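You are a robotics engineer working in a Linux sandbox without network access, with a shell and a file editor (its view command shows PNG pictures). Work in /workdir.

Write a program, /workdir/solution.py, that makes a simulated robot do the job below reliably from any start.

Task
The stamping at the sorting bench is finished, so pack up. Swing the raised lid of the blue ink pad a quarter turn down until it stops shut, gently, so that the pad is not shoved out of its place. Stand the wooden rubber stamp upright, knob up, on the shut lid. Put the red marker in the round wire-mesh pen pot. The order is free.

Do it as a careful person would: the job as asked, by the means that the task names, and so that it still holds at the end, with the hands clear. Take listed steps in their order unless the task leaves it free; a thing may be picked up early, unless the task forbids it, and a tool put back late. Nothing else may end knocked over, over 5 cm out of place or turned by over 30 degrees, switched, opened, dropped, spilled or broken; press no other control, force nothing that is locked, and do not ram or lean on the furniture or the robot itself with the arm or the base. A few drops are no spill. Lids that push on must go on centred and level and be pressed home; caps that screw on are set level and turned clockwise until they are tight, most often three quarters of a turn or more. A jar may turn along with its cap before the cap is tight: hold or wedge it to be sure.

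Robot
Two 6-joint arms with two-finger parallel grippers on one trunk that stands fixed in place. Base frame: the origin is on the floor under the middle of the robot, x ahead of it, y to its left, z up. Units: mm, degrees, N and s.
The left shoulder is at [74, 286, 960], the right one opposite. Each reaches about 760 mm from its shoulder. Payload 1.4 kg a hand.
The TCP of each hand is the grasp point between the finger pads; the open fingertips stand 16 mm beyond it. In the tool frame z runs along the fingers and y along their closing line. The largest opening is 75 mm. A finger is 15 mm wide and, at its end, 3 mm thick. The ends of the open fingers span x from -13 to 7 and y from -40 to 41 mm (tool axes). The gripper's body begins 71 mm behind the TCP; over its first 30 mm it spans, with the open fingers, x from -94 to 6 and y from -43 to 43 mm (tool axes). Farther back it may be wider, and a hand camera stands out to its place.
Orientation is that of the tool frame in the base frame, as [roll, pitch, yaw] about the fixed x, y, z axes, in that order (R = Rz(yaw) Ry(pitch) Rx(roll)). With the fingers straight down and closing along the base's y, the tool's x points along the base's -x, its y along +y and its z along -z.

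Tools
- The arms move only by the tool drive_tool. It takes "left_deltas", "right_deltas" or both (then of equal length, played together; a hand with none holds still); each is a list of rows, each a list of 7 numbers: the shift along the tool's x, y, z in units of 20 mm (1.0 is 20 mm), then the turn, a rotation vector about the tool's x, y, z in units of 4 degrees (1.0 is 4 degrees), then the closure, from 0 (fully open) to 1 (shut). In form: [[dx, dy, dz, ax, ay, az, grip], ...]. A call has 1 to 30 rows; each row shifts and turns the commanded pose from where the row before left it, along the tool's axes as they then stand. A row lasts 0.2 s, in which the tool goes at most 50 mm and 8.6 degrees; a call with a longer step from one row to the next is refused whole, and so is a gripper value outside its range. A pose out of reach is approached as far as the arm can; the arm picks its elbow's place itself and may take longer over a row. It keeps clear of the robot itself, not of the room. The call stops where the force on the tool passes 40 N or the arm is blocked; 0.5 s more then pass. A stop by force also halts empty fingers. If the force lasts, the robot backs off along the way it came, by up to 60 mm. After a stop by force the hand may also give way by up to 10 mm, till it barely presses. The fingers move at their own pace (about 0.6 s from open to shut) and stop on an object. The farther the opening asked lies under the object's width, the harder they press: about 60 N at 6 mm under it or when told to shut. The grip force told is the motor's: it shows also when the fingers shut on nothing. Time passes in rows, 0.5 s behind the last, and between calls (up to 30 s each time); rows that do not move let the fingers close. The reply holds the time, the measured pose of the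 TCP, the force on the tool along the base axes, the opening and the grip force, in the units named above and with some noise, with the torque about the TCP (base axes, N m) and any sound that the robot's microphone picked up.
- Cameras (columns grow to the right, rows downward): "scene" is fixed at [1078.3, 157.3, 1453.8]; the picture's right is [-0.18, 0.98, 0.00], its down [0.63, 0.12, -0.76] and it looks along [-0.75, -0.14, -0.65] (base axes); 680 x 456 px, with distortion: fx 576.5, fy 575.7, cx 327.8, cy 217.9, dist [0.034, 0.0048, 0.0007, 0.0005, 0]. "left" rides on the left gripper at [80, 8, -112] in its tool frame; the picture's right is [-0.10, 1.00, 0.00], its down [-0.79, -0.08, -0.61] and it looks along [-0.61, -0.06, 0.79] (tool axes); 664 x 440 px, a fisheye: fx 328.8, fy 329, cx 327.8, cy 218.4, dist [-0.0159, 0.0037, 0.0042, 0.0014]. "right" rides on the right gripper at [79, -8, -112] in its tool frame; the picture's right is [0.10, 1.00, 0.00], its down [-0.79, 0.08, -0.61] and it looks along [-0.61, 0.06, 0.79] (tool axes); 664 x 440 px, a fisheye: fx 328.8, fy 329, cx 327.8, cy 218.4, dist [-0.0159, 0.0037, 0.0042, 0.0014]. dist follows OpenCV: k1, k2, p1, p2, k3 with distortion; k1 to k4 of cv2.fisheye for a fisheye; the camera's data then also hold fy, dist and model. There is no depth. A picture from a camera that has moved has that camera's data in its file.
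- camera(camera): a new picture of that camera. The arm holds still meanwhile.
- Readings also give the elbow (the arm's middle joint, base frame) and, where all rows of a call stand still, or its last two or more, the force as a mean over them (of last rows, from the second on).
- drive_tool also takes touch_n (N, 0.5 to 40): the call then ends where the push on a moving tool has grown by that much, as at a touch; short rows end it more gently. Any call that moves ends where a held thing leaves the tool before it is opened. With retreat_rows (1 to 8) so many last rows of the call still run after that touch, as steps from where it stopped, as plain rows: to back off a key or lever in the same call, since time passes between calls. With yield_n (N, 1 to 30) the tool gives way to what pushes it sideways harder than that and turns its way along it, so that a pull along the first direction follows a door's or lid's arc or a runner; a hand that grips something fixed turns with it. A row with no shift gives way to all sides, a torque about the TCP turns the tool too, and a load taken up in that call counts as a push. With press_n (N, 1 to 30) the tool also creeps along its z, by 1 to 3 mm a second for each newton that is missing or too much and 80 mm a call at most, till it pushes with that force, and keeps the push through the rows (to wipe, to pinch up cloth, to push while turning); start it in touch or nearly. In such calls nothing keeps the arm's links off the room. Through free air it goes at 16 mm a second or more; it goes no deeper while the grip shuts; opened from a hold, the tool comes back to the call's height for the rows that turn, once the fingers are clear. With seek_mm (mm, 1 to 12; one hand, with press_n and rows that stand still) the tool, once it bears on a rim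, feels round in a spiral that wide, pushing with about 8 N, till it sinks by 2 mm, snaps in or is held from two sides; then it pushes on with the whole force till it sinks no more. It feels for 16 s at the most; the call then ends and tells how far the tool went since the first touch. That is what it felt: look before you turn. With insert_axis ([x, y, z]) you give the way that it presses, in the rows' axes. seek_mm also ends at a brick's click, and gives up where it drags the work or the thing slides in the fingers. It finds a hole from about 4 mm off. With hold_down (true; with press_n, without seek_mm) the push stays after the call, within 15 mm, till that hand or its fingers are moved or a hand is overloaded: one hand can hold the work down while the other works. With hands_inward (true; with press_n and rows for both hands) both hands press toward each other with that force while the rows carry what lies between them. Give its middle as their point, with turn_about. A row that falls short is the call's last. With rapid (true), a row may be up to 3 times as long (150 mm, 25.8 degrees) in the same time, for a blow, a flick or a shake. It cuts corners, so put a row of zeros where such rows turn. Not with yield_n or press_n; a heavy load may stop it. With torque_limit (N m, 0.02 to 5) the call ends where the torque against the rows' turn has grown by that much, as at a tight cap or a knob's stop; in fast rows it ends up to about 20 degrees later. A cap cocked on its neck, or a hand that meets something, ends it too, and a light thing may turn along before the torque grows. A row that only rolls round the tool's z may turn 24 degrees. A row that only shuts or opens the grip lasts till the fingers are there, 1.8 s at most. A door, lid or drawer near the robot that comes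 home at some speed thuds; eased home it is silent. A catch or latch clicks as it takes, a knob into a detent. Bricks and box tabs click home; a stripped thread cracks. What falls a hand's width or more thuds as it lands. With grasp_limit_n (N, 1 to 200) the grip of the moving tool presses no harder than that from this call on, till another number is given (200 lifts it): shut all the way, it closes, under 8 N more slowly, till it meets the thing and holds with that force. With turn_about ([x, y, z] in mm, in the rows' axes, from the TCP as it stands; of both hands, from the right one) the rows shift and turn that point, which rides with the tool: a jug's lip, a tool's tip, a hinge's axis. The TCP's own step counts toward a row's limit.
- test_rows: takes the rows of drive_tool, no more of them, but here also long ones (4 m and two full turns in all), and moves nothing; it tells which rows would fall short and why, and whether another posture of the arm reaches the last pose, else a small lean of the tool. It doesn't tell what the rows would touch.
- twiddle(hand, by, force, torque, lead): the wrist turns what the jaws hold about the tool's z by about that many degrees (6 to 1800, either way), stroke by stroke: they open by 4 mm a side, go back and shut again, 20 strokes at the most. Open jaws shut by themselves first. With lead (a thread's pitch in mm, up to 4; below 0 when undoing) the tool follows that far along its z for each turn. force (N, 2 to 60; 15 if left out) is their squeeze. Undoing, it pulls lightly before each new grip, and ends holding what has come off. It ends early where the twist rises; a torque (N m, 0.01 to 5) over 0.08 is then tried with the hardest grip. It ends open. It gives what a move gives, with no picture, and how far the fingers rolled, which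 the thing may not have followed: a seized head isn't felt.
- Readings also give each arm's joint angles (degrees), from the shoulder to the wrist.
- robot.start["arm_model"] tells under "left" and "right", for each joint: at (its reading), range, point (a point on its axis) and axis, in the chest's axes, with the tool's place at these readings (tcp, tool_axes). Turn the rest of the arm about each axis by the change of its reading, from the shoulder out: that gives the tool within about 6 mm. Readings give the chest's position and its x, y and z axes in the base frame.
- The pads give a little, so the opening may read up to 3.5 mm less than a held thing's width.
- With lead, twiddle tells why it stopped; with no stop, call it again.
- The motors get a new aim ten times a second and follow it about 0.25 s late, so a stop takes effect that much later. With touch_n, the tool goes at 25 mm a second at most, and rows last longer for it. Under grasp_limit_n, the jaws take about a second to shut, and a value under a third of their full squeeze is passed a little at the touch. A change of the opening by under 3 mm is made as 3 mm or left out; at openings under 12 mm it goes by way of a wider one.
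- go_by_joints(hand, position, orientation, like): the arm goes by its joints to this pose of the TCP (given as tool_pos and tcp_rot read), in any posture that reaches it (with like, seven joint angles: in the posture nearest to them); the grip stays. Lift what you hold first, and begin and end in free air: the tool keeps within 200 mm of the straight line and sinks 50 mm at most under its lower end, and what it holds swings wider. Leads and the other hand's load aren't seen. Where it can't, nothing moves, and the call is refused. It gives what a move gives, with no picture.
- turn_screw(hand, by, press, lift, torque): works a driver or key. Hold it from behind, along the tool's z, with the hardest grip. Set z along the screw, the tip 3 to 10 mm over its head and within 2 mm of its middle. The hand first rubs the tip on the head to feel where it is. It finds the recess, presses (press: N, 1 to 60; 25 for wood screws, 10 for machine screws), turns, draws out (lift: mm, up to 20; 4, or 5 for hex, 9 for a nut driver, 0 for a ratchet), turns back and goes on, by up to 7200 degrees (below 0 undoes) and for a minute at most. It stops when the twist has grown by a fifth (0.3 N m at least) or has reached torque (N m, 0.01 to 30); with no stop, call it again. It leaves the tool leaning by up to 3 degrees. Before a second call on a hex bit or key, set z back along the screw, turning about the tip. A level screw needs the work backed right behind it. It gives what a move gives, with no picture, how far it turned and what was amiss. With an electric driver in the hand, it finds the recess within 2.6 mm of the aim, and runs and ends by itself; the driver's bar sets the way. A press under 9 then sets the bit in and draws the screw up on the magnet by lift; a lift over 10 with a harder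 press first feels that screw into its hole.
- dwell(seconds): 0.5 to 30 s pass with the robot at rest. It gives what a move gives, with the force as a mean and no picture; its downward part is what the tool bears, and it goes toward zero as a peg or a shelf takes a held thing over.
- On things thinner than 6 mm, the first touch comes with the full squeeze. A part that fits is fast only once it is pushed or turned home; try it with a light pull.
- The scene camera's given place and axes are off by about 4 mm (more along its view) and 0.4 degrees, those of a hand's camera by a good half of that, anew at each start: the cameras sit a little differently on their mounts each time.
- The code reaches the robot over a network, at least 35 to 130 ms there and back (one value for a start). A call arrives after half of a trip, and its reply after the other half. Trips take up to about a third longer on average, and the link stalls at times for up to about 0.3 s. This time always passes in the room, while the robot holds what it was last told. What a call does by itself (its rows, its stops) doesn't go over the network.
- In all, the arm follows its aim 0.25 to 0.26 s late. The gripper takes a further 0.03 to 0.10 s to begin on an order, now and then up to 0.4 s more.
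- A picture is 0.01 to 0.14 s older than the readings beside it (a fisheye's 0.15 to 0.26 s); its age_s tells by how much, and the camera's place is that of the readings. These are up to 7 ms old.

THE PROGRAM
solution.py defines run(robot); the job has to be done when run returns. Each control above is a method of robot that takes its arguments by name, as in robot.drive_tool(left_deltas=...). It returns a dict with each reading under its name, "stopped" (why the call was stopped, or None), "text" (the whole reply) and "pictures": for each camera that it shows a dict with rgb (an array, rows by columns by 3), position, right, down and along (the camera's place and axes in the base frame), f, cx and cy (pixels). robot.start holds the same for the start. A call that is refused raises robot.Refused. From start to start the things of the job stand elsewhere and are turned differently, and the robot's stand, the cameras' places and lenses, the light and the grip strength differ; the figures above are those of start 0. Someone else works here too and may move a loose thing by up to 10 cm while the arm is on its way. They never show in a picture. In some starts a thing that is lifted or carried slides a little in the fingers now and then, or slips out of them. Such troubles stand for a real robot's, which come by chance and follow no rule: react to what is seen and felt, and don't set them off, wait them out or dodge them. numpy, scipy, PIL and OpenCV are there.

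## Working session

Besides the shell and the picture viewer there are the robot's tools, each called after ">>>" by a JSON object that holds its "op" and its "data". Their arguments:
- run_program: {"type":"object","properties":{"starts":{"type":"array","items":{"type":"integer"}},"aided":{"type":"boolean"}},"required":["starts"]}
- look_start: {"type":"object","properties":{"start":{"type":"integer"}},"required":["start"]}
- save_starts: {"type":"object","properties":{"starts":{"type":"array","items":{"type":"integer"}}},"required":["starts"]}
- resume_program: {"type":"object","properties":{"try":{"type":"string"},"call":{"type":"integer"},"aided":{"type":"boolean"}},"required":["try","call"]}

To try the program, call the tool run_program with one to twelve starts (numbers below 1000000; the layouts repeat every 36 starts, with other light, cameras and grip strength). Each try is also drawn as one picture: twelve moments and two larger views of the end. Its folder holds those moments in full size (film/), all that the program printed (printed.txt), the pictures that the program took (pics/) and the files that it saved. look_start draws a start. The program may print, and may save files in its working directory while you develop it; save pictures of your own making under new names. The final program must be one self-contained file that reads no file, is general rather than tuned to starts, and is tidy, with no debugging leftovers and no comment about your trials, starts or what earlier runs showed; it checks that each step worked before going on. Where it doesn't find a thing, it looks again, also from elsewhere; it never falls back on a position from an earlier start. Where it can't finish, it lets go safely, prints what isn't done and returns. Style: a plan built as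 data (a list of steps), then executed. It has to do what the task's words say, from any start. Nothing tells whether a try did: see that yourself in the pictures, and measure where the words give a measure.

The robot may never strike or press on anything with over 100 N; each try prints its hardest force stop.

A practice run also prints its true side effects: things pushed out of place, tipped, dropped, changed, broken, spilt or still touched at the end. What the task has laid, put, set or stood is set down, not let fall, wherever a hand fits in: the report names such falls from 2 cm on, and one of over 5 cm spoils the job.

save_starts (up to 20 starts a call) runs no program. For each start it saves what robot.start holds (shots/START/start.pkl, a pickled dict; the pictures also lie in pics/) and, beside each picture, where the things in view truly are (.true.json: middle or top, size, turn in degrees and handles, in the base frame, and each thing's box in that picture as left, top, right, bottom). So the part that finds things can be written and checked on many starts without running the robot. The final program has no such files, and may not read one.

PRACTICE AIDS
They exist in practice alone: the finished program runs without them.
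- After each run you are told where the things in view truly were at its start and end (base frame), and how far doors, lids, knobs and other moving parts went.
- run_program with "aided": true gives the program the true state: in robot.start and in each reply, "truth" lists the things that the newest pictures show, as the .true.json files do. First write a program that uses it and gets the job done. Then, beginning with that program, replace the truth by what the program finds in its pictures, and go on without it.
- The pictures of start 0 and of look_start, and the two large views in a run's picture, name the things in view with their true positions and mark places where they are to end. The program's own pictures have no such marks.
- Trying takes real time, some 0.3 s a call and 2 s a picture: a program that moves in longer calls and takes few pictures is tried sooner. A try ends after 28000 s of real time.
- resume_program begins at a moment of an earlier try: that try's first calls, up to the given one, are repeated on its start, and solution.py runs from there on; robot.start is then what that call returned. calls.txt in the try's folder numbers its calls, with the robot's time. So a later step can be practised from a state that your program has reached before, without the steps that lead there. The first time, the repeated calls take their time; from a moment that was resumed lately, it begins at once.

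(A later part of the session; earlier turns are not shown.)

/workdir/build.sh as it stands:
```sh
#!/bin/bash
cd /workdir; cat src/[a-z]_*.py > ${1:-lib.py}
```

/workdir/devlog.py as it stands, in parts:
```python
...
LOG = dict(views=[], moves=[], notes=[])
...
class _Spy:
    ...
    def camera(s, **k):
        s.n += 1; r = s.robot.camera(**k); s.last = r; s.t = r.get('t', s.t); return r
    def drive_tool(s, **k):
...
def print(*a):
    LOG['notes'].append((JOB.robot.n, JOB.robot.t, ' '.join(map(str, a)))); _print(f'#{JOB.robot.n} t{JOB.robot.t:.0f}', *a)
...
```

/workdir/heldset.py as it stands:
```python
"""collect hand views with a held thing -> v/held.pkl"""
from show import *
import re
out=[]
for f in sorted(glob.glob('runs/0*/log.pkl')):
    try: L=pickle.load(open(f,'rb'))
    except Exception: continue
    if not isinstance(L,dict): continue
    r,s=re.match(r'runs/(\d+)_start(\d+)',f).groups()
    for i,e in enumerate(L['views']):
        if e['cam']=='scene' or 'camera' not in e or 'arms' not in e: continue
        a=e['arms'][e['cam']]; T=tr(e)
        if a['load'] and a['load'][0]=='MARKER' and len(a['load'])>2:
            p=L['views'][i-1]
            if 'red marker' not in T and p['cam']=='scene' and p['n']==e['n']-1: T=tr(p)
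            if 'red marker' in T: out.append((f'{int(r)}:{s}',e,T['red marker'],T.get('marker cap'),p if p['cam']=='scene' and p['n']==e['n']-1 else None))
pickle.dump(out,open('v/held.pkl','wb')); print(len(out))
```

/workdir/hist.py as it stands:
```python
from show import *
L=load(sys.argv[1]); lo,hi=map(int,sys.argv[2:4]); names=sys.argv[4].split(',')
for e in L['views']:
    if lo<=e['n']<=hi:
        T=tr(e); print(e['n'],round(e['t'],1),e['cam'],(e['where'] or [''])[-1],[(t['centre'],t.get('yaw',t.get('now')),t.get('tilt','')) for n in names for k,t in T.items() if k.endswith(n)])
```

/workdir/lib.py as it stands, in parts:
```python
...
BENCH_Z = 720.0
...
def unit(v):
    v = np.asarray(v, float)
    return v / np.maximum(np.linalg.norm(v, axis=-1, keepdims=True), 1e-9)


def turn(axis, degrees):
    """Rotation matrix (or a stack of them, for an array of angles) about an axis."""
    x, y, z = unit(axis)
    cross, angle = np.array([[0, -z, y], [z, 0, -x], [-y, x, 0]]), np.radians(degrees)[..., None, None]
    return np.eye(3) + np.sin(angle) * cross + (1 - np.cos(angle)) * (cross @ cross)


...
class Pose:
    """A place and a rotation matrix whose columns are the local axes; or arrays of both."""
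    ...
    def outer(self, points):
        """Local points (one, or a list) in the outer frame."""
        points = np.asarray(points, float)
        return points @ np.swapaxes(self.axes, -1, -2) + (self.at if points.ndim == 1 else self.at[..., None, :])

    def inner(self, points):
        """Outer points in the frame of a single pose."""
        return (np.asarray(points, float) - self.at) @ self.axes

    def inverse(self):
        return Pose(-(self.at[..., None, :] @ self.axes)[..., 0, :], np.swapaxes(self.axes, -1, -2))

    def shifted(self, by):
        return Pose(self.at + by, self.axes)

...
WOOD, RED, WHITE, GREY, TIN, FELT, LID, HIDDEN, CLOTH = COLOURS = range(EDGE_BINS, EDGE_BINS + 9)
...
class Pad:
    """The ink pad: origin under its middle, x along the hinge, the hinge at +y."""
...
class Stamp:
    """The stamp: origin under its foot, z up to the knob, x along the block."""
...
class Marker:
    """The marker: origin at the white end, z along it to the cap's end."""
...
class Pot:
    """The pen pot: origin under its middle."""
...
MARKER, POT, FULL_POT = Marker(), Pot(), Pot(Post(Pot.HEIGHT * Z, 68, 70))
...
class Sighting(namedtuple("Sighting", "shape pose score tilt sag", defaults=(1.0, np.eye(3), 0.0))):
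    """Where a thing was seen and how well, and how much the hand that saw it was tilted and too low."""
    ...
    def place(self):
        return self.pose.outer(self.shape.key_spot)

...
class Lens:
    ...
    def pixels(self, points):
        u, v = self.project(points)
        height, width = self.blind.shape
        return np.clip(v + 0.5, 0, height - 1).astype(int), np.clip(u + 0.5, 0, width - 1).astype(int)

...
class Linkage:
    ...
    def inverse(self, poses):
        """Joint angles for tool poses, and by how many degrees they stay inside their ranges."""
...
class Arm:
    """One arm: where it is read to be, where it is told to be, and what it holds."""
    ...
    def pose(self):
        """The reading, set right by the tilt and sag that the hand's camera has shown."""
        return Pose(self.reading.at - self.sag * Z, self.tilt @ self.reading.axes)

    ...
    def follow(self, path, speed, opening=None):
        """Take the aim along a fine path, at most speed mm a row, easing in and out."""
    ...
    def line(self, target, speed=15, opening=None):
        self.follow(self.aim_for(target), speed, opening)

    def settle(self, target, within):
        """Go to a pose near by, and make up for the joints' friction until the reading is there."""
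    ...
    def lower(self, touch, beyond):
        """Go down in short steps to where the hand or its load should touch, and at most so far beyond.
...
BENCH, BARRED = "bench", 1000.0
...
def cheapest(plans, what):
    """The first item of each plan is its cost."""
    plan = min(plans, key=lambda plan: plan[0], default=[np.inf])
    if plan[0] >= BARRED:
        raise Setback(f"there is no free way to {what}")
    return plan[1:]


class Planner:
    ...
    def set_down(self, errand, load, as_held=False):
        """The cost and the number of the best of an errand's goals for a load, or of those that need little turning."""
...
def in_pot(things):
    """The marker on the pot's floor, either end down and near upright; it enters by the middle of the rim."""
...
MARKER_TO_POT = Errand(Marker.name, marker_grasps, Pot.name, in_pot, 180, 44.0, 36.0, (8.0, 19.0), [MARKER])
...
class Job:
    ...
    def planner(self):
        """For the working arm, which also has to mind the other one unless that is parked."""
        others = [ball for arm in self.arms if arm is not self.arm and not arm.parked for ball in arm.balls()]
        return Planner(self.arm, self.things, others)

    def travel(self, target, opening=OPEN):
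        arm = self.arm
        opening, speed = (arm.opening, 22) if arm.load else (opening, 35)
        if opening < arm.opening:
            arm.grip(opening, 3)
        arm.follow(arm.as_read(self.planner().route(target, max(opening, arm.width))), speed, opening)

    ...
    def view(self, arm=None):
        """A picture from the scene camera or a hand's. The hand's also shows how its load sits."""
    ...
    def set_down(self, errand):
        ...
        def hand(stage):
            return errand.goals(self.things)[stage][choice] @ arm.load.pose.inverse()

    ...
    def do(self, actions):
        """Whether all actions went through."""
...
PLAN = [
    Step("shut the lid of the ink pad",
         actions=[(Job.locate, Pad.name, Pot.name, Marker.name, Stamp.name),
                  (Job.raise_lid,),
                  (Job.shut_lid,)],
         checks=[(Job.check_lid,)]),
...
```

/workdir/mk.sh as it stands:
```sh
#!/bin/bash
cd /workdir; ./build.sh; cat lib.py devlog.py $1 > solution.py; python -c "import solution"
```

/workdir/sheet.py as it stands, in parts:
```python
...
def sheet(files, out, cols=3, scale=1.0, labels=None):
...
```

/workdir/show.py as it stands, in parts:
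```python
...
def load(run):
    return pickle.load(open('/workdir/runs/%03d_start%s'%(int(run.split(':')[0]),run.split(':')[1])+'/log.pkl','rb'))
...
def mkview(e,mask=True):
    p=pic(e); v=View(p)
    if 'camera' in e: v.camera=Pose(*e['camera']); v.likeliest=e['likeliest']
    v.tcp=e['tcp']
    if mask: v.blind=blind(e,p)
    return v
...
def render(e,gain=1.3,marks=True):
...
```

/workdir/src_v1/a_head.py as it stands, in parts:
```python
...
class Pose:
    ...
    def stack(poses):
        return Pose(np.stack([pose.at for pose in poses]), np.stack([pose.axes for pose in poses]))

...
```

```bash
cd /workdir && export OMP_NUM_THREADS=1 OPENBLAS_NUM_THREADS=1 && sed -i "s/            if 'red marker' not in T and p\['cam'\]/            if 'marker cap' not in T and 'red marker' in tr(p) and p['cam']/" heldset.py && python heldset.py && cat > heldstat.py <<'EOF'
from show import *
D=pickle.load(open('v/held.pkl','rb'))
def swing(hand,G,ax):
    a=hand.axes.T@ax; g=G.axes[:,2]
    return (np.degrees(np.arctan2(a[0],a[2])-np.arctan2(g[0],g[2]))+180)%360-180
def truth_swing(e,t,cap):
    a=e['arms'][e['cam']]; hand=Pose(*a['pose']); G=Pose(*a['load'][2])
    return swing(hand,G,unit(np.array(cap['centre'])-t['centre'])) if cap else np.nan
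if __name__=='__main__':
  last=None
  for run,e,t,cap,p in D:
    a=e['arms'][e['cam']]; hand=Pose(*a['pose']); G=Pose(*a['load'][2]); H=Pose(*a['load'][1]); P=hand@H
    if run!=last: print(); print(run,'g',G.inner(np.zeros(3))[2].round(),end=' | '); last=run
    print(f"{e['n']} sw {swing(hand,G,P.axes[:,2]):.0f}/{truth_swing(e,t,cap):.0f} t {np.degrees(np.arccos(P.axes[2,2])):.0f}/{t['tilt']} e {np.linalg.norm(P.outer(74.5*Z)-t['centre']):.0f}",end=' | ')
EOF
python heldstat.py | cut -c1-400
```

```text
137

10:10 g 28.0 | 109 sw 0/3 t 162/170 e 12 | 113 sw 0/4 t 161/158 e 10 | 137 sw 0/4 t 162/158 e 9 | 
10:11 g 29.0 | 51 sw 1/-1 t 178/177 e 11 | 55 sw 0/2 t 177/176 e 9 | 79 sw 0/3 t 177/175 e 9 | 
10:12 g 28.0 | 72 sw 0/7 t 179/174 e 7 | 74 sw 0/3 t 180/176 e 5 | 100 sw 0/3 t 178/175 e 6 | 
10:13 g 28.0 | 70 sw 0/-9 t 179/170 e 14 | 72 sw -0/2 t 179/179 e 4 | 96 sw -0/1 t 178/176 e 4 | 
11:10 g 17.0 | 51 sw -0/6 t 179/174 e 4 | 53 sw 0/5 t 180/175 e 6 | 76 sw 0/5 t 178/173 e 7 | 
11:13 g 28.0 | 53 sw 0/-3 t 179/174 e 9 | 55 sw 0/2 t 179/178 e 4 | 79 sw 0/3 t 177/176 e 4 | 
11:14 g 18.0 | 48 sw 0/-4 t 179/174 e 11 | 50 sw 0/2 t 179/178 e 16 | 69 sw 0/2 t 179/177 e 15 | 
11:15 g 28.0 | 42 sw 2/-2 t 171/172 e 6 | 44 sw 1/2 t 170/170 e 2 | 70 sw 2/3 t 169/169 e 4 | 
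11:16 g 28.0 | 49 sw 0/3 t 179/177 e 4 | 51 sw -0/2 t 180/179 e 5 | 78 sw -0/1 t 178/176 e 6 | 
11:17 g 29.0 | 75 sw -0/-3 t 171/170 e 7 | 79 sw -0/0 t 179/172 e 12 | 103 sw -0/-0 t 177/172 e 12 | 
11:19 g 29.0 | 45 sw 0/5 t 170/170 e 12 | 47 sw 0/2 t 179/178 e 12 | 76 sw 0/2 t 177/175 e 16 | 
11:20 g 29.0 | 48 sw 0/-1 t 179/177 e 5 | 50 sw 1/2 t 179/178 e 9 | 76 sw 0/2 t 179/177 e 3 | 
11:21 g 29.0 | 50 sw 0/-3 t 179/176 e 8 | 52 sw 0/2 t 179/178 e 3 | 77 sw 0/2 t 178/176 e 2 | 
11:22 g 28.0 | 49 sw 1/-4 t 180/176 e 12 | 53 sw 0/3 t 178/171 e 15 | 83 sw 0/3 t 177/169 e 10 | 
11:24 g 18.0 | 56 sw 0/-1 t 179/172 e 16 | 58 sw 2/5 t 180/175 e 20 | 86 sw 0/4 t 178/174 e 20 | 
11:32 g 28.0 | 58 sw 0/-3 t 179/175 e 9 | 62 sw 0/-2 t 179/177 e 4 | 86 sw 0/-1 t 178/179 e 5 | 
37:14 g 19.0 | 55 sw 0/4 t 179/176 e 10 | 57 sw -1/1 t 179/178 e 5 | 81 sw 0/0 t 178/176 e 6 | 
37:15 g 28.0 | 50 sw 0/-1 t 170/171 e 6 | 52 sw 0/2 t 171/172 e 5 | 75 sw 1/2 t 172/173 e 5 | 
37:19 g 29.0 | 52 sw 0/6 t 179/174 e 9 | 54 sw 1/3 t 179/177 e 9 | 82 sw 1/2 t 178/176 e 9 | 
37:20 g 29.0 | 48 sw 0/-3 t 179/176 e 6 | 50 sw 0/1 t 179/179 e 5 | 76 sw 0/1 t 177/176 e 5 | 
37:24 g 28.0 | 57 sw 0/-3 t 179/172 e 22 | 61 sw 0/-11 t 179/168 e 27 | 
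37:32 g 28.0 | 53 sw 0/-1 t 179/176 e 6 | 57 sw 1/0 t 178/178 e 10 | 84 sw 0/0 t 178/178 e 3 | 
39:0 g 29.0 | 63 sw 0/-4 t 179/171 e 14 | 65 sw 0/2 t 170/170 e 15 | 84 sw 0/1 t 172/172 e 15 | 
39:1 g 29.0 | 51 sw 0/0 t 180/179 e 24 | 53 sw 0/2 t 179/178 e 20 | 82 sw 0/3 t 177/175 e 21 | 
39:2 g 31.0 | 62 sw 0/-6 t 170/165 e 21 | 64 sw 0/1 t 170/170 e 14 | 83 sw 0/-0 t 172/172 e 14 | 
39:27 g 29.0 | 47 sw 0/-3 t 179/172 e 6 | 49 sw -0/1 t 178/179 e 6 | 74 sw 0/1 t 178/177 e 10 | 
39:28 g 29.0 | 52 sw 0/-1 t 171/168 e 14 | 54 sw 0/0 t 170/169 e 6 | 77 sw -1/0 t 171/170 e 9 | 
39:29 g 29.0 | 48 sw 0/1 t 179/178 e 11 | 50 sw 0/1 t 178/178 e 7 | 75 sw 0/1 t 178/177 e 12 | 
39:3 g 29.0 | 52 sw 0/-4 t 179/174 e 17 | 54 sw 0/2 t 178/177 e 12 | 74 sw 0/2 t 178/176 e 13 | 
39:30 g 31.0 | 45 sw 0/2 t 170/170 e 10 | 47 sw 0/3 t 171/174 e 3 | 74 sw 0/2 t 171/173 e 4 | 
39:31 g 29.0 | 50 sw 0/-4 t 179/175 e 13 | 52 sw 0/1 t 179/178 e 8 | 76 sw -0/2 t 177/176 e 9 | 
39:33 g 29.0 | 53 sw 0/-4 t 179/173 e 10 | 55 sw 0/0 t 179/177 e 10 | 78 sw 0/0 t 178/177 e 14 | 
39:34 g 22.0 | 101 sw 0/3 t 171/174 e 3 | 103 sw 0/2 t 171/172 e 4 | 129 sw 0/-0 t 173/173 e 5 | 
39:35 g 29.0 | 53 sw 0/-1 t 179/177 e 18 | 55 sw 0/1 t 179/178 e 16 | 82 sw 0/1 t 178/176 e 17 | 
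44:40 g 28.0 | 65 sw 0/-3 t 179/175 e 9 | 68 sw 0/2 t 179/179 e 0 | 94 sw 0/1 t 177/175 e 2 | 
44:41 g 28.0 | 93 sw -0/7 t 171/173 e 8 | 96 sw 0/1 t 171/170 e 5 | 119 sw -0/1 t 170/169 e 4 | 
44:42 g 29.0 | 109 sw 0/-2 t 179/175 e 12 | 112 sw 0/1 t 179/179 e 10 | 138 sw -0/1 t 177/177 e 13 | 
44:43 g 27.0 | 61 sw 0/4 t 179/176 e 5 | 64 sw 0/2 t 179/176 e 7 | 86 sw 0/1 t 180/177 e 7 | 
44:44 g 29.0 | 66 sw 0/-2 t 179/174 e 7 | 69 sw -1/0 t 178/179 e 6 | 97 sw -1/-0 t 177/176 e 6 | 
44:45 g 29.0 | 59 sw 0/4 t 179/177 e 6 | 62 sw 0/2 t 179/177 e 3 | 87 sw -0/1 t 179/177 e 4 | 
44:46 g 28.0 | 98 sw 2/2 t 178/178 e 12 | 101 sw 0/0 t 178/179 e 7 | 127 sw -1/-1 t 180/178 e 10 | 
44:47 g 28.0 | 66 sw 0/-2 t 179/176 e 6 | 69 sw 0/0 t 179/177 e 8 | 94 sw 0/-1 t 177/177 e 8 | 
44:48 g 29.0 | 63 sw 0/4 t 179/176 e 6 | 66 sw -0/1 t 180/177 e 9 | 93 sw 0/1 t 178/177 e 8 | 
44:49 g 29.0 | 70 sw 0/-3 t 170/168 e 8 | 73 sw 0/1 t 170/171 e 5 | 97 sw -0/1 t 172/173 e 4 | 
44:52 g 29.0 | 63 sw 0/3 t 179/177 e 4 | 66 sw -0/1 t 169/171 e 10 | 95 sw 0/1 t 172/172 e 2 | 
44:53 g 29.0 | 63 sw 0/25 t 179/155 e 29 | 66 sw 0/31 t 179/150 e 30 | 94 sw 0/nan t 178/147 e 33 | 
```

```bash
cd /workdir && export OMP_NUM_THREADS=1 OPENBLAS_NUM_THREADS=1 && cat > exp15.py <<'EOF'

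# ======== harness: let the marker droop in the fingers after the grasp
PLAN[:] = [PLAN[1]._replace(actions=[(Job.locate, Pad.name, Pot.name, Marker.name, Stamp.name)] + PLAN[1].actions[1:])]
TRIES = 1
_line, _DONE = Arm.line, []
def _l(self, target, speed=15, opening=None):
    if self.load and self.load.shape is MARKER and not _DONE:
        _DONE.append(1)
        s = np.random.default_rng(int(np.asarray(self.picture['rgb'], int).sum())).choice([10, 15, 19, 22, 25, 28, 31, 36, 42, 50])
        m = self.pose @ self.load.pose; g = m.inner(self.pose.at)[2]
        far = m.outer((Marker.LENGTH if g < 82 else 0) * Z); v = (far - self.pose.at) * [1, 1, 0]; L = np.linalg.norm(v)
        k = {self.side + '_deltas': [[0, 0, 0, 0, 0, 0, 1.0]] * 4}
        self.robot.drive_tool(**k, grasp_limit_n=1)
        _line(self, self.pose.shifted((L * np.sin(np.radians(s)) + 12) * Z + v * (1 - np.cos(np.radians(s)))), 6)
        self.robot.drive_tool(**k, grasp_limit_n=200); self.robot.drive_tool(**k)
        print('swung by', s)
        target = self.pose.shifted(60 * Z)
    _line(self, target, speed, opening)
Arm.line = _l
EOF
./mk.sh exp15.py
```

```text
(no output)
```

>>> {"op": "run_program", "data": {"starts": [0,3], "aided": true}}

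```text
start 0: the program ran to its end; ended at 119 s after 71 calls; force stops 0; side effects: none; picture: runs/045_start0/film.png
truly, at the start (base frame, mm): ink pad lid middle [424.0, -157.0, 764.0], turned to 85.0 degrees (shut 0.0, open 180.0); rubber stamp middle [567.0, -231.0, 759.0], turned 124.0 degrees; ink pad middle [463.0, -162.0, 726.0], turned 83.0 degrees; red marker middle [565.0, 55.0, 727.0], turned -90.0 degrees; pen pot middle [427.0, 309.0, 769.0], turned -148.0 degrees
truly, at the end (base frame, mm): ink pad lid middle [424.0, -157.0, 764.0], turned to 85.0 degrees (shut 0.0, open 180.0); rubber stamp middle [567.0, -231.0, 759.0], turned 124.0 degrees; ink pad middle [463.0, -162.0, 726.0], turned 83.0 degrees; red marker middle [415.0, 322.0, 803.0], turned -24.0 degrees; pen pot middle [427.0, 309.0, 769.0], turned -148.0 degrees; marker cap middle [436.0, 292.0, 746.0], turned -24.0 degrees
truly, parts that move: ink pad lid turns from 0 (shut) to 180 (open) degrees: 85 at the start, 85 to 85 on the way, 85 at the end
#32 t58 swung by 22
#71 t119 All done.

start 3: the program ran to its end; ended at 69 s after 34 calls; force stops 0; side effects: none; picture: runs/045_start3/film.png
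truly, at the start (base frame, mm): ink pad lid middle [422.0, -2.0, 764.0], turned to 85.0 degrees (shut 0.0, open 180.0); rubber stamp middle [354.0, -43.0, 759.0], turned -63.0 degrees; ink pad middle [459.0, -14.0, 726.0], turned 72.0 degrees; red marker middle [465.0, 105.0, 727.0], turned -90.0 degrees; pen pot middle [518.0, 249.0, 769.0], turned 79.0 degrees; marker cap middle [532.0, 105.0, 727.0], turned -90.0 degrees
truly, at the end (base frame, mm): ink pad lid middle [422.0, -2.0, 764.0], turned to 85.0 degrees (shut 0.0, open 180.0); rubber stamp middle [354.0, -43.0, 759.0], turned -63.0 degrees; ink pad middle [459.0, -14.0, 726.0], turned 72.0 degrees; red marker middle [473.0, 103.0, 727.0], turned -92.0 degrees; pen pot middle [518.0, 249.0, 769.0], turned 79.0 degrees
truly, parts that move: ink pad lid turns from 0 (shut) to 180 (open) degrees: 85 at the start, 85 to 85 on the way, 85 at the end
#29 t57 setback: the left arm stopped short: the red marker slipped out
#33 t62 setback: the marker is not in the pot
#34 t68 Not done: put the marker in the pen pot.
```

```bash
cd /workdir && export OMP_NUM_THREADS=1 OPENBLAS_NUM_THREADS=1 && python heldset.py && python heldstat.py | tail -3 | cut -c1-300
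```

```text
140
44:52 g 29.0 | 63 sw 0/3 t 179/177 e 4 | 66 sw -0/1 t 169/171 e 10 | 95 sw 0/1 t 172/172 e 2 | 
44:53 g 29.0 | 63 sw 0/25 t 179/155 e 29 | 66 sw 0/31 t 179/150 e 30 | 94 sw 0/nan t 178/147 e 33 | 
45:0 g 29.0 | 38 sw 0/-7 t 179/169 e 14 | 41 sw 0/-5 t 171/166 e 15 | 62 sw 0/-4 t 171/167 e 14 | 
```

```bash
cd /workdir && export OMP_NUM_THREADS=1 OPENBLAS_NUM_THREADS=1 && python - <<'EOF'
from show import *
for run in ('45:0','45:3'):
    L=load(run)
    for m in L['moves']:
        if 24<=m['n']<=36: print(m['n'],m['t'],m['rows'],m['pos'],m['w'],m['g'],m['stopped'],m['extra'])
EOF
python hist.py 45:0 25 40 marker; python - <<'EOF'
import sys; sys.path.insert(0,'/workdir')
from show import *
# history of natural slips
import re
for f in sorted(glob.glob('runs/0[134]*/log.pkl')):
    L=pickle.load(open(f,'rb'))
    if not isinstance(L,dict): continue
    for n,t,s in L['notes']:
        if 'marker slipped' in s:
            print(f[5:-8],[(m['n'],m['rows'],m['where'][-1],m['w'],m['g'],m['pos'][2]) for m in L['moves'] if n-3<=m['n']<=n])
EOF
```

```text
24 44.3 1 [512.7, 62.3, 738.1] 44.2 0.4 None {}
25 45.4 3 [512.7, 62.0, 738.9] 43.9 0.0 None {}
28 50.4 7 [513.3, 61.5, 739.4] 13.1 54.7 None {}
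29 52.0 4 [512.2, 61.9, 738.7] 13.8 5.7 None {}
30 55.4 14 [515.5, 61.0, 785.9] 13.8 5.8 None {}
31 56.8 4 [516.0, 61.5, 787.1] 13.1 59.5 None {}
32 58.1 4 [516.1, 61.5, 787.3] 13.1 59.8 None {}
33 60.3 8 [517.8, 61.0, 846.0] 12.9 60.1 None {}
35 68.7 30 [366.1, 289.4, 990.3] 12.9 60.4 None {}
36 70.2 5 [360.7, 296.7, 982.5] 12.9 60.5 None {}
24 43.5 2 [414.7, 103.3, 735.4] 44.1 0.1 None {}
27 48.9 7 [414.7, 101.9, 735.2] 13.0 51.3 None {}
28 52.4 4 [414.9, 101.8, 735.2] 13.8 5.4 None {}
29 56.8 21 [433.1, 102.5, 802.4] 0.0 39.4 stopped in row 17 (left hand): the held thing left the tool; the commanded pose is now the measured one {'stopped in row 17 (left hand)': 'the held thing left the tool; the commanded pose is now the measured one'}
30 58.7 6 [429.4, 104.0, 846.4] 0.0 39.7 None {}
31 61.8 11 [398.2, 274.7, 944.6] 74.7 0.1 None {}
34 68.5 16 [232.1, 504.8, 1008.9] 74.7 0.0 None {}
26 45.4 scene glance [([565.0, 55.0, 727.0], -90.0, 90)]
27 45.4 left confirm [([565.0, 55.0, 727.0], -90.0, 90)]
34 60.3 scene glance [([570.0, 61.0, 833.0], -92.0, 91)]
37 70.2 scene glance [([358.0, 305.0, 920.0], 101.0, 169)]
38 70.2 left look [([358.0, 305.0, 920.0], 101.0, 169)]
40 74.6 scene glance [([422.0, 318.0, 915.0], 100.0, 166)]
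010_start12 [(39, 2, 'lower', 43.9, 0.2, 740.0), (41, 7, 'grip', 12.9, 53.5, 739.2), (42, 8, 'pick', 0.0, 39.6, 787.2)]
011_start17 [(40, 2, 'lower', 43.9, 0.1, 738.1), (42, 7, 'grip', 12.9, 58.4, 738.5), (43, 8, 'pick', 0.0, 8.6, 786.0)]
039_start34 [(45, 3, 'lower', 44.0, 0.0, 738.2), (47, 7, 'grip', 13.2, 58.1, 737.8), (48, 8, 'pick', 0.0, 39.6, 783.0)]
039_start34 [(73, 7, 'grip', 13.5, 57.7, 738.9), (74, 8, 'pick', 13.4, 57.9, 784.9), (76, 28, 'travel', 0.0, 44.8, 855.7)]
044_start41 [(55, 7, 'grip', 12.9, 55.2, 739.1), (56, 8, 'pick', 0.0, 38.3, 785.8)]
044_start46 [(54, 7, 'grip', 12.7, 58.9, 733.8), (55, 8, 'pick', 12.7, 59.0, 777.2), (57, 30, 'travel', 0.0, 40.7, 804.6)]
045_start3 [(27, 7, 'grip', 13.0, 51.3, 735.2), (28, 4, 'pick', 13.8, 5.4, 735.2), (29, 21, 'pick', 0.0, 39.4, 802.4)]
```

```bash
cd /workdir && export OMP_NUM_THREADS=1 OPENBLAS_NUM_THREADS=1 && cat > exp15.py <<'EOF'

# ======== harness: let the marker droop in the fingers after the grasp
PLAN[:] = [PLAN[1]._replace(actions=[(Job.locate, Pad.name, Pot.name, Marker.name, Stamp.name)] + PLAN[1].actions[1:])]
TRIES = 2
_line, _DONE = Arm.line, []
def _l(self, target, speed=15, opening=None):
    if self.load and self.load.shape is MARKER and not _DONE:
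        s = np.random.default_rng(int(np.asarray(self.picture['rgb'], int).sum())).choice([10, 15, 19, 22, 25, 28, 31, 36, 42, 50])
        m = self.pose @ self.load.pose; g = m.inner(self.pose.at)[2]
        far = m.outer((Marker.LENGTH if g < 82 else 0) * Z); v = (far - self.pose.at) * [1, 1, 0]; L = np.linalg.norm(v)
        _line(self, self.pose.shifted((L * np.sin(np.radians(s)) + 8) * Z), 8)
        for w in (13.6, 13.75, 13.85, 13.92, 14.0, 14.1):
            r = self.robot.drive_tool(**{self.side + '_deltas': [[0, 0, 0, 0, 0, 0, 1 - w / 75]] * 3})
            t = [x for x in self.robot.camera(camera='scene')['truth'] if x['name'] == 'red marker']
            self.robot.drive_tool(**{self.side + '_deltas': [[0, 0, 0, 0, 0, 0, 1.0]] * 3})
            print(w, r[self.side + '_gripper_width'], r[self.side + '_grasp_force'], t and t[0]['tilt'])
            if t and abs(t[0]['tilt'] - 90) > 8: break
        print('swung by', s); _DONE.append(1)
        target = self.pose.shifted(60 * Z)
    _line(self, target, speed, opening)
Arm.line = _l
EOF
./mk.sh exp15.py
```

```text
(no output)
```

>>> {"op": "run_program", "data": {"starts": [0,3], "aided": true}}

```text
start 0: the program ran to its end; ended at 200 s after 126 calls; force stops 0; side effects: none; picture: runs/046_start0/film.png
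truly, at the start (base frame, mm): ink pad lid middle [424.0, -157.0, 764.0], turned to 85.0 degrees (shut 0.0, open 180.0); rubber stamp middle [567.0, -231.0, 759.0], turned 124.0 degrees; ink pad middle [463.0, -162.0, 726.0], turned 83.0 degrees; red marker middle [565.0, 55.0, 727.0], turned -90.0 degrees; pen pot middle [427.0, 309.0, 769.0], turned -148.0 degrees
truly, at the end (base frame, mm): ink pad lid middle [424.0, -157.0, 764.0], turned to 85.0 degrees (shut 0.0, open 180.0); rubber stamp middle [567.0, -231.0, 759.0], turned 124.0 degrees; ink pad middle [463.0, -162.0, 726.0], turned 83.0 degrees; red marker middle [423.0, 326.0, 803.0], turned -127.0 degrees; pen pot middle [427.0, 309.0, 769.0], turned -148.0 degrees; marker cap middle [439.0, 293.0, 746.0], turned -127.0 degrees
truly, parts that move: ink pad lid turns from 0 (shut) to 180 (open) degrees: 85 at the start, 85 to 85 on the way, 85 at the end
#31 t55 13.6 13.8 0.0 90
#34 t58 13.75 14.0 0.1 90
#37 t61 13.85 14.0 0.0 90
#40 t64 13.92 14.0 0.0 90
#43 t66 14.0 14.0 0.0 90
#46 t69 14.1 14.0 0.1 90
#46 t69 swung by 22
#47 t72 setback: the left arm stopped short: the red marker slipped out
#57 t89 setback: the marker is not in the pot
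#126 t200 All done.

start 3: the program ran to its end; ended at 186 s after 118 calls; force stops 0; side effects: none; picture: runs/046_start3/film.png
truly, at the start (base frame, mm): ink pad lid middle [422.0, -2.0, 764.0], turned to 85.0 degrees (shut 0.0, open 180.0); rubber stamp middle [354.0, -43.0, 759.0], turned -63.0 degrees; ink pad middle [459.0, -14.0, 726.0], turned 72.0 degrees; red marker middle [465.0, 105.0, 727.0], turned -90.0 degrees; pen pot middle [518.0, 249.0, 769.0], turned 79.0 degrees; marker cap middle [532.0, 105.0, 727.0], turned -90.0 degrees
truly, at the end (base frame, mm): ink pad lid middle [422.0, -2.0, 764.0], turned to 85.0 degrees (shut 0.0, open 180.0); rubber stamp middle [354.0, -43.0, 759.0], turned -63.0 degrees; ink pad middle [459.0, -14.0, 726.0], turned 72.0 degrees; red marker middle [523.0, 248.0, 814.0], turned -45.0 degrees; pen pot middle [518.0, 249.0, 769.0], turned 79.0 degrees
truly, parts that move: ink pad lid turns from 0 (shut) to 180 (open) degrees: 85 at the start, 85 to 85 on the way, 85 at the end
#30 t54 13.6 13.9 0.1 90
#33 t57 13.75 13.9 0.1 90
#36 t60 13.85 13.9 0.0 90
#39 t63 13.92 13.9 0.0 90
#42 t66 14.0 13.9 0.1 90
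#45 t69 14.1 13.9 0.1 90
#45 t69 swung by 36
#46 t71 setback: the left arm stopped short: the red marker slipped out
#49 t74 setback: the marker is not in the pot
#118 t186 All done.
```

```bash
cd /workdir && export OMP_NUM_THREADS=1 OPENBLAS_NUM_THREADS=1 && python heldset.py && python heldstat.py | tail -2 | cut -c1-300
```

```text
146
46:0 g 29.0 | 92 sw 0/-7 t 179/169 e 12 | 95 sw 0/-6 t 180/172 e 13 | 117 sw 0/-7 t 178/173 e 13 | 
46:3 g 28.0 | 83 sw 0/2 t 179/178 e 3 | 86 sw 0/-0 t 180/180 e 6 | 109 sw -2/0 t 178/179 e 8 | 
```

```bash
cd /workdir && export OMP_NUM_THREADS=1 OPENBLAS_NUM_THREADS=1 && cat > exp15.py <<'EOF'

# ======== harness: swing the marker in the fingers about its tip on the bench
SWINGS = [10, 15, 19, 22, 25, 28, 31, 36, 42, 50]
def _swing(job):
    arm = job.arm
    if _DONE: return
    rng = np.random.default_rng(int(np.asarray(arm.picture['rgb'], int).sum())); s = rng.choice(SWINGS)
    fake = {Pot.name: Sighting(POT, Pose([*arm.load.origin.place[:2], BENCH_Z - 4]))}
    goals, entries, cost = in_pot(fake); cost = cost + BARRED * (cost > 0)
    errand = MARKER_TO_POT._replace(target=BENCH, goals=lambda things: (goals, goals.shifted(40 * Z), cost))
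    choice, = cheapest([job.planner().set_down(errand, arm.load)], 'swing')
    goal = goals[choice] @ arm.load.pose.inverse()
    job.travel(goal.shifted(40 * Z)); arm.settle(goal.shifted(30 * Z), 4); arm.lower(goal, 25)
    m = arm.pose @ arm.load.pose; g = m.inner(arm.pose.at)[2]; L = Marker.LENGTH - g if g < 82 else g
    out = unit(arm.pose.axes[:, 2] * [1, 1, 0]); start = arm.aim.shifted(-7 * Z); k = {arm.side + '_deltas': [[0, 0, 0, 0, 0, 0, 1.0]] * 4}
    job.robot.drive_tool(**k, grasp_limit_n=1); held = arm.load; last = 0
    for a in [x for x in (8, 16, 20, 24, 28, 33, 40) if x < s - 2] + [s]:
        r = np.radians(np.linspace(last, a, 5)); last = a
        arm.follow(start.shifted(-np.outer(np.sin(r), out) * L + np.outer(np.cos(r) - 1, Z) * L - np.outer(np.sin(r), Z) * -4), 6)
        job.view(); job.view(arm); arm.load = held
    job.robot.drive_tool(**k, grasp_limit_n=200); job.robot.drive_tool(**k)
    arm.line(arm.pose.shifted(70 * Z)); _DONE.append(1); print('swung by', s)
_DONE = []
PLAN[:] = [PLAN[1]._replace(actions=[(Job.locate, Pad.name, Pot.name, Marker.name, Stamp.name)] + PLAN[1].actions[1:3] + [(_swing,)] + PLAN[1].actions[3:])]
TRIES = 2
EOF
./mk.sh exp15.py
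```

```text
(no output)
```

>>> {"op": "run_program", "data": {"starts": [0,3], "aided": true}}

```text
start 0: the program ran to its end; ended at 164 s after 102 calls; force stops 0; side effects: none; picture: runs/047_start0/film.png
truly, at the start (base frame, mm): ink pad lid middle [424.0, -157.0, 764.0], turned to 85.0 degrees (shut 0.0, open 180.0); rubber stamp middle [567.0, -231.0, 759.0], turned 124.0 degrees; ink pad middle [463.0, -162.0, 726.0], turned 83.0 degrees; red marker middle [565.0, 55.0, 727.0], turned -90.0 degrees; pen pot middle [427.0, 309.0, 769.0], turned -148.0 degrees
truly, at the end (base frame, mm): ink pad lid middle [424.0, -157.0, 764.0], turned to 85.0 degrees (shut 0.0, open 180.0); rubber stamp middle [567.0, -231.0, 759.0], turned 124.0 degrees; ink pad middle [463.0, -162.0, 726.0], turned 83.0 degrees; red marker middle [435.0, 314.0, 814.0], turned 102.0 degrees; pen pot middle [427.0, 309.0, 769.0], turned -148.0 degrees; marker cap middle [435.0, 314.0, 747.0], turned 102.0 degrees
truly, parts that move: ink pad lid turns from 0 (shut) to 180 (open) degrees: 85 at the start, 85 to 85 on the way, 85 at the end
#58 t92 swung by 22
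#102 t164 All done.

start 3: the program ran to its end; ended at 379 s after 258 calls; force stops 0; side effects: pen pot was pushed out of place; picture: runs/047_start3/film.png
truly, at the start (base frame, mm): ink pad lid middle [422.0, -2.0, 764.0], turned to 85.0 degrees (shut 0.0, open 180.0); rubber stamp middle [354.0, -43.0, 759.0], turned -63.0 degrees; ink pad middle [459.0, -14.0, 726.0], turned 72.0 degrees; red marker middle [465.0, 105.0, 727.0], turned -90.0 degrees; pen pot middle [518.0, 249.0, 769.0], turned 79.0 degrees; marker cap middle [532.0, 105.0, 727.0], turned -90.0 degrees
truly, at the end (base frame, mm): ink pad lid middle [422.0, -2.0, 764.0], turned to 85.0 degrees (shut 0.0, open 180.0); rubber stamp middle [354.0, -43.0, 759.0], turned -63.0 degrees; ink pad middle [459.0, -14.0, 726.0], turned 72.0 degrees; red marker middle [497.0, 312.0, 809.0], turned 91.0 degrees; pen pot middle [508.0, 333.0, 769.0], turned 81.0 degrees; marker cap middle [509.0, 336.0, 747.0], turned 91.0 degrees
truly, parts that move: ink pad lid turns from 0 (shut) to 180 (open) degrees: 85 at the start, 85 to 85 on the way, 85 at the end
#59 t94 swung by 36
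#93 t144 setback: the red marker did not come to rest at the right height
#128 t184 setback: the red marker did not come to rest at the right height
#162 t224 setback: the red marker did not come to rest at the right height
#191 t274 setback: the marker is not in the pot
#258 t379 All done.
```

```bash
cd /workdir && export OMP_NUM_THREADS=1 OPENBLAS_NUM_THREADS=1 && python heldset.py && python heldstat.py | tail -2 | cut -c1-500
```

```text
168
47:0 g 29.0 | 49 sw 6/5 t 172/172 e 12 | 52 sw 0/9 t 178/168 e 7 | 55 sw 0/13 t 178/165 e 9 | 64 sw 0/5 t 179/173 e 16 | 67 sw 9/8 t 172/172 e 14 | 93 sw 0/9 t 173/178 e 17 | 
47:3 g 27.0 | 38 sw 0/2 t 178/175 e 16 | 41 sw 0/10 t 178/168 e 17 | 44 sw 0/13 t 178/164 e 19 | 47 sw 0/17 t 178/160 e 21 | 50 sw 0/22 t 178/156 e 22 | 53 sw 0/32 t 178/146 e 29 | 56 sw 0/37 t 178/141 e 32 | 65 sw 0/41 t 179/138 e 33 | 68 sw 0/40 t 179/140 e 27 | 98 sw 0/41 t 179/140 e 28 | 101 sw 0/39 t 180/140 e 28 | 133 sw 0/40 t 180/140 e 28 | 136 sw 0/40 t 180/140 e 29 | 225 sw 0/-2 t 179/176 e 16 | 228 sw 0/2 t 179/177 e 13 | 249 sw 0/2 t 179/175 e 14 | 
```

```bash
cd /workdir && export OMP_NUM_THREADS=1 OPENBLAS_NUM_THREADS=1 && cat > heldpics.py <<'EOF'
from heldstat import *
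sel=[d for d in D if eval(sys.argv[1],dict(run=d[0],n=d[1]['n']))]
ims=[];lab=[]
for run,e,t,cap,p in sel:
    im=render(e,marks=len(sys.argv)>2)[70:330,240:420]; ims.append(im); lab.append(f"{run} {e['n']} {truth_swing(e,t,cap):.0f}")
sheet(ims,'v/s.png',cols=7,scale=1.2,labels=lab)
EOF
python heldpics.py "run in ('47:3','44:53') and n<100 or run=='47:0' and n in (55,)"
```

```text
(no output)
```

View /workdir/v/s.png

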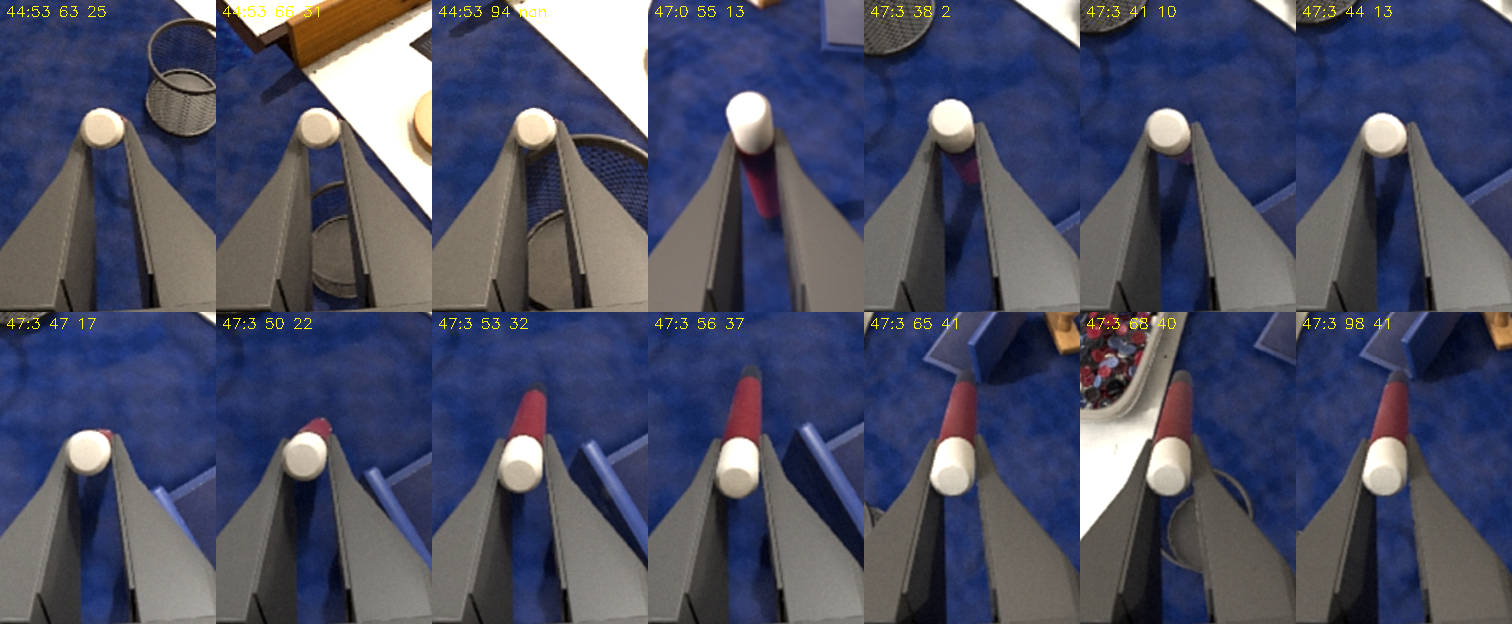

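```bash
cd /workdir && export OMP_NUM_THREADS=1 OPENBLAS_NUM_THREADS=1 && cat > heldprof.py <<'EOF'
from heldstat import *
rows=[];lab=[]
for k,(run,e,t,cap,p) in enumerate(D):
    a=e['arms'][e['cam']]; hand=Pose(*a['pose']); v=mkview(e,False)
    eye=hand.inner(v.camera.at); B=np.arange(-85,5,0.3)
    fan=eye*[1,0,1]+175*turn(Y,B)@Z
    px=v.pixels(hand.outer(fan)); rgb=cv2.GaussianBlur(v.picture['rgb'],(0,0),0.8)[px]
    strip=np.stack([np.clip(rgb[:,::-1]*1.4,0,255)]*4+[np.outer(v.maps[RED][px],[0,0,255])]*2+[np.outer(v.maps[WHITE][px],[255,255,255])]*2+[np.zeros((len(B),3))],0)
    rows.append(strip.astype(np.uint8))
n=(len(rows)+2)//3
rows+= [rows[0]*0]*(3*n-len(rows))
im=np.hstack([np.pad(np.vstack(rows[i*n:(i+1)*n]),((0,0),(0,10),(0,0)),constant_values=128) for i in range(3)])
cv2.imwrite('v/s.png',cv2.resize(im,None,fx=1.6,fy=1.8,interpolation=cv2.INTER_NEAREST))
EOF
python heldprof.py
```

```text
(no output)
```

View /workdir/v/s.png

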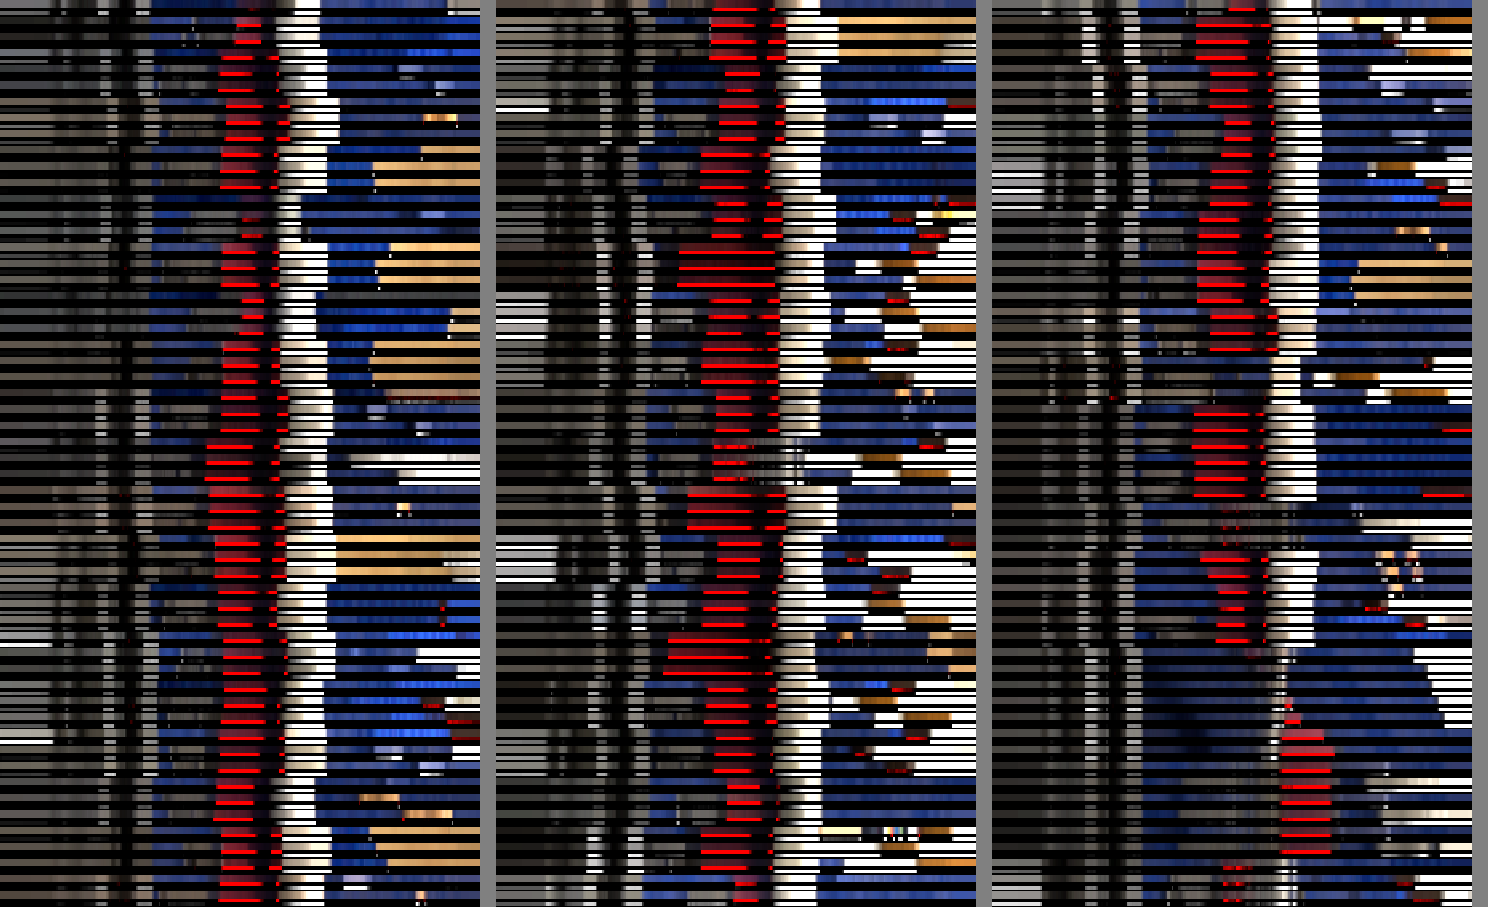

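```bash
cd /workdir && export OMP_NUM_THREADS=1 OPENBLAS_NUM_THREADS=1 && cat > v/x.py <<'EOF'
SWINGS = [50]
def run(robot):
    job = Job(_Spy(robot))
    job.do(PLAN[0].actions[:4]); pickle.dump(LOG, open('log.pkl', 'wb'))
EOF
cat exp15.py v/x.py > v/y.py; ./mk.sh v/y.py
```

```text
(no output)
```

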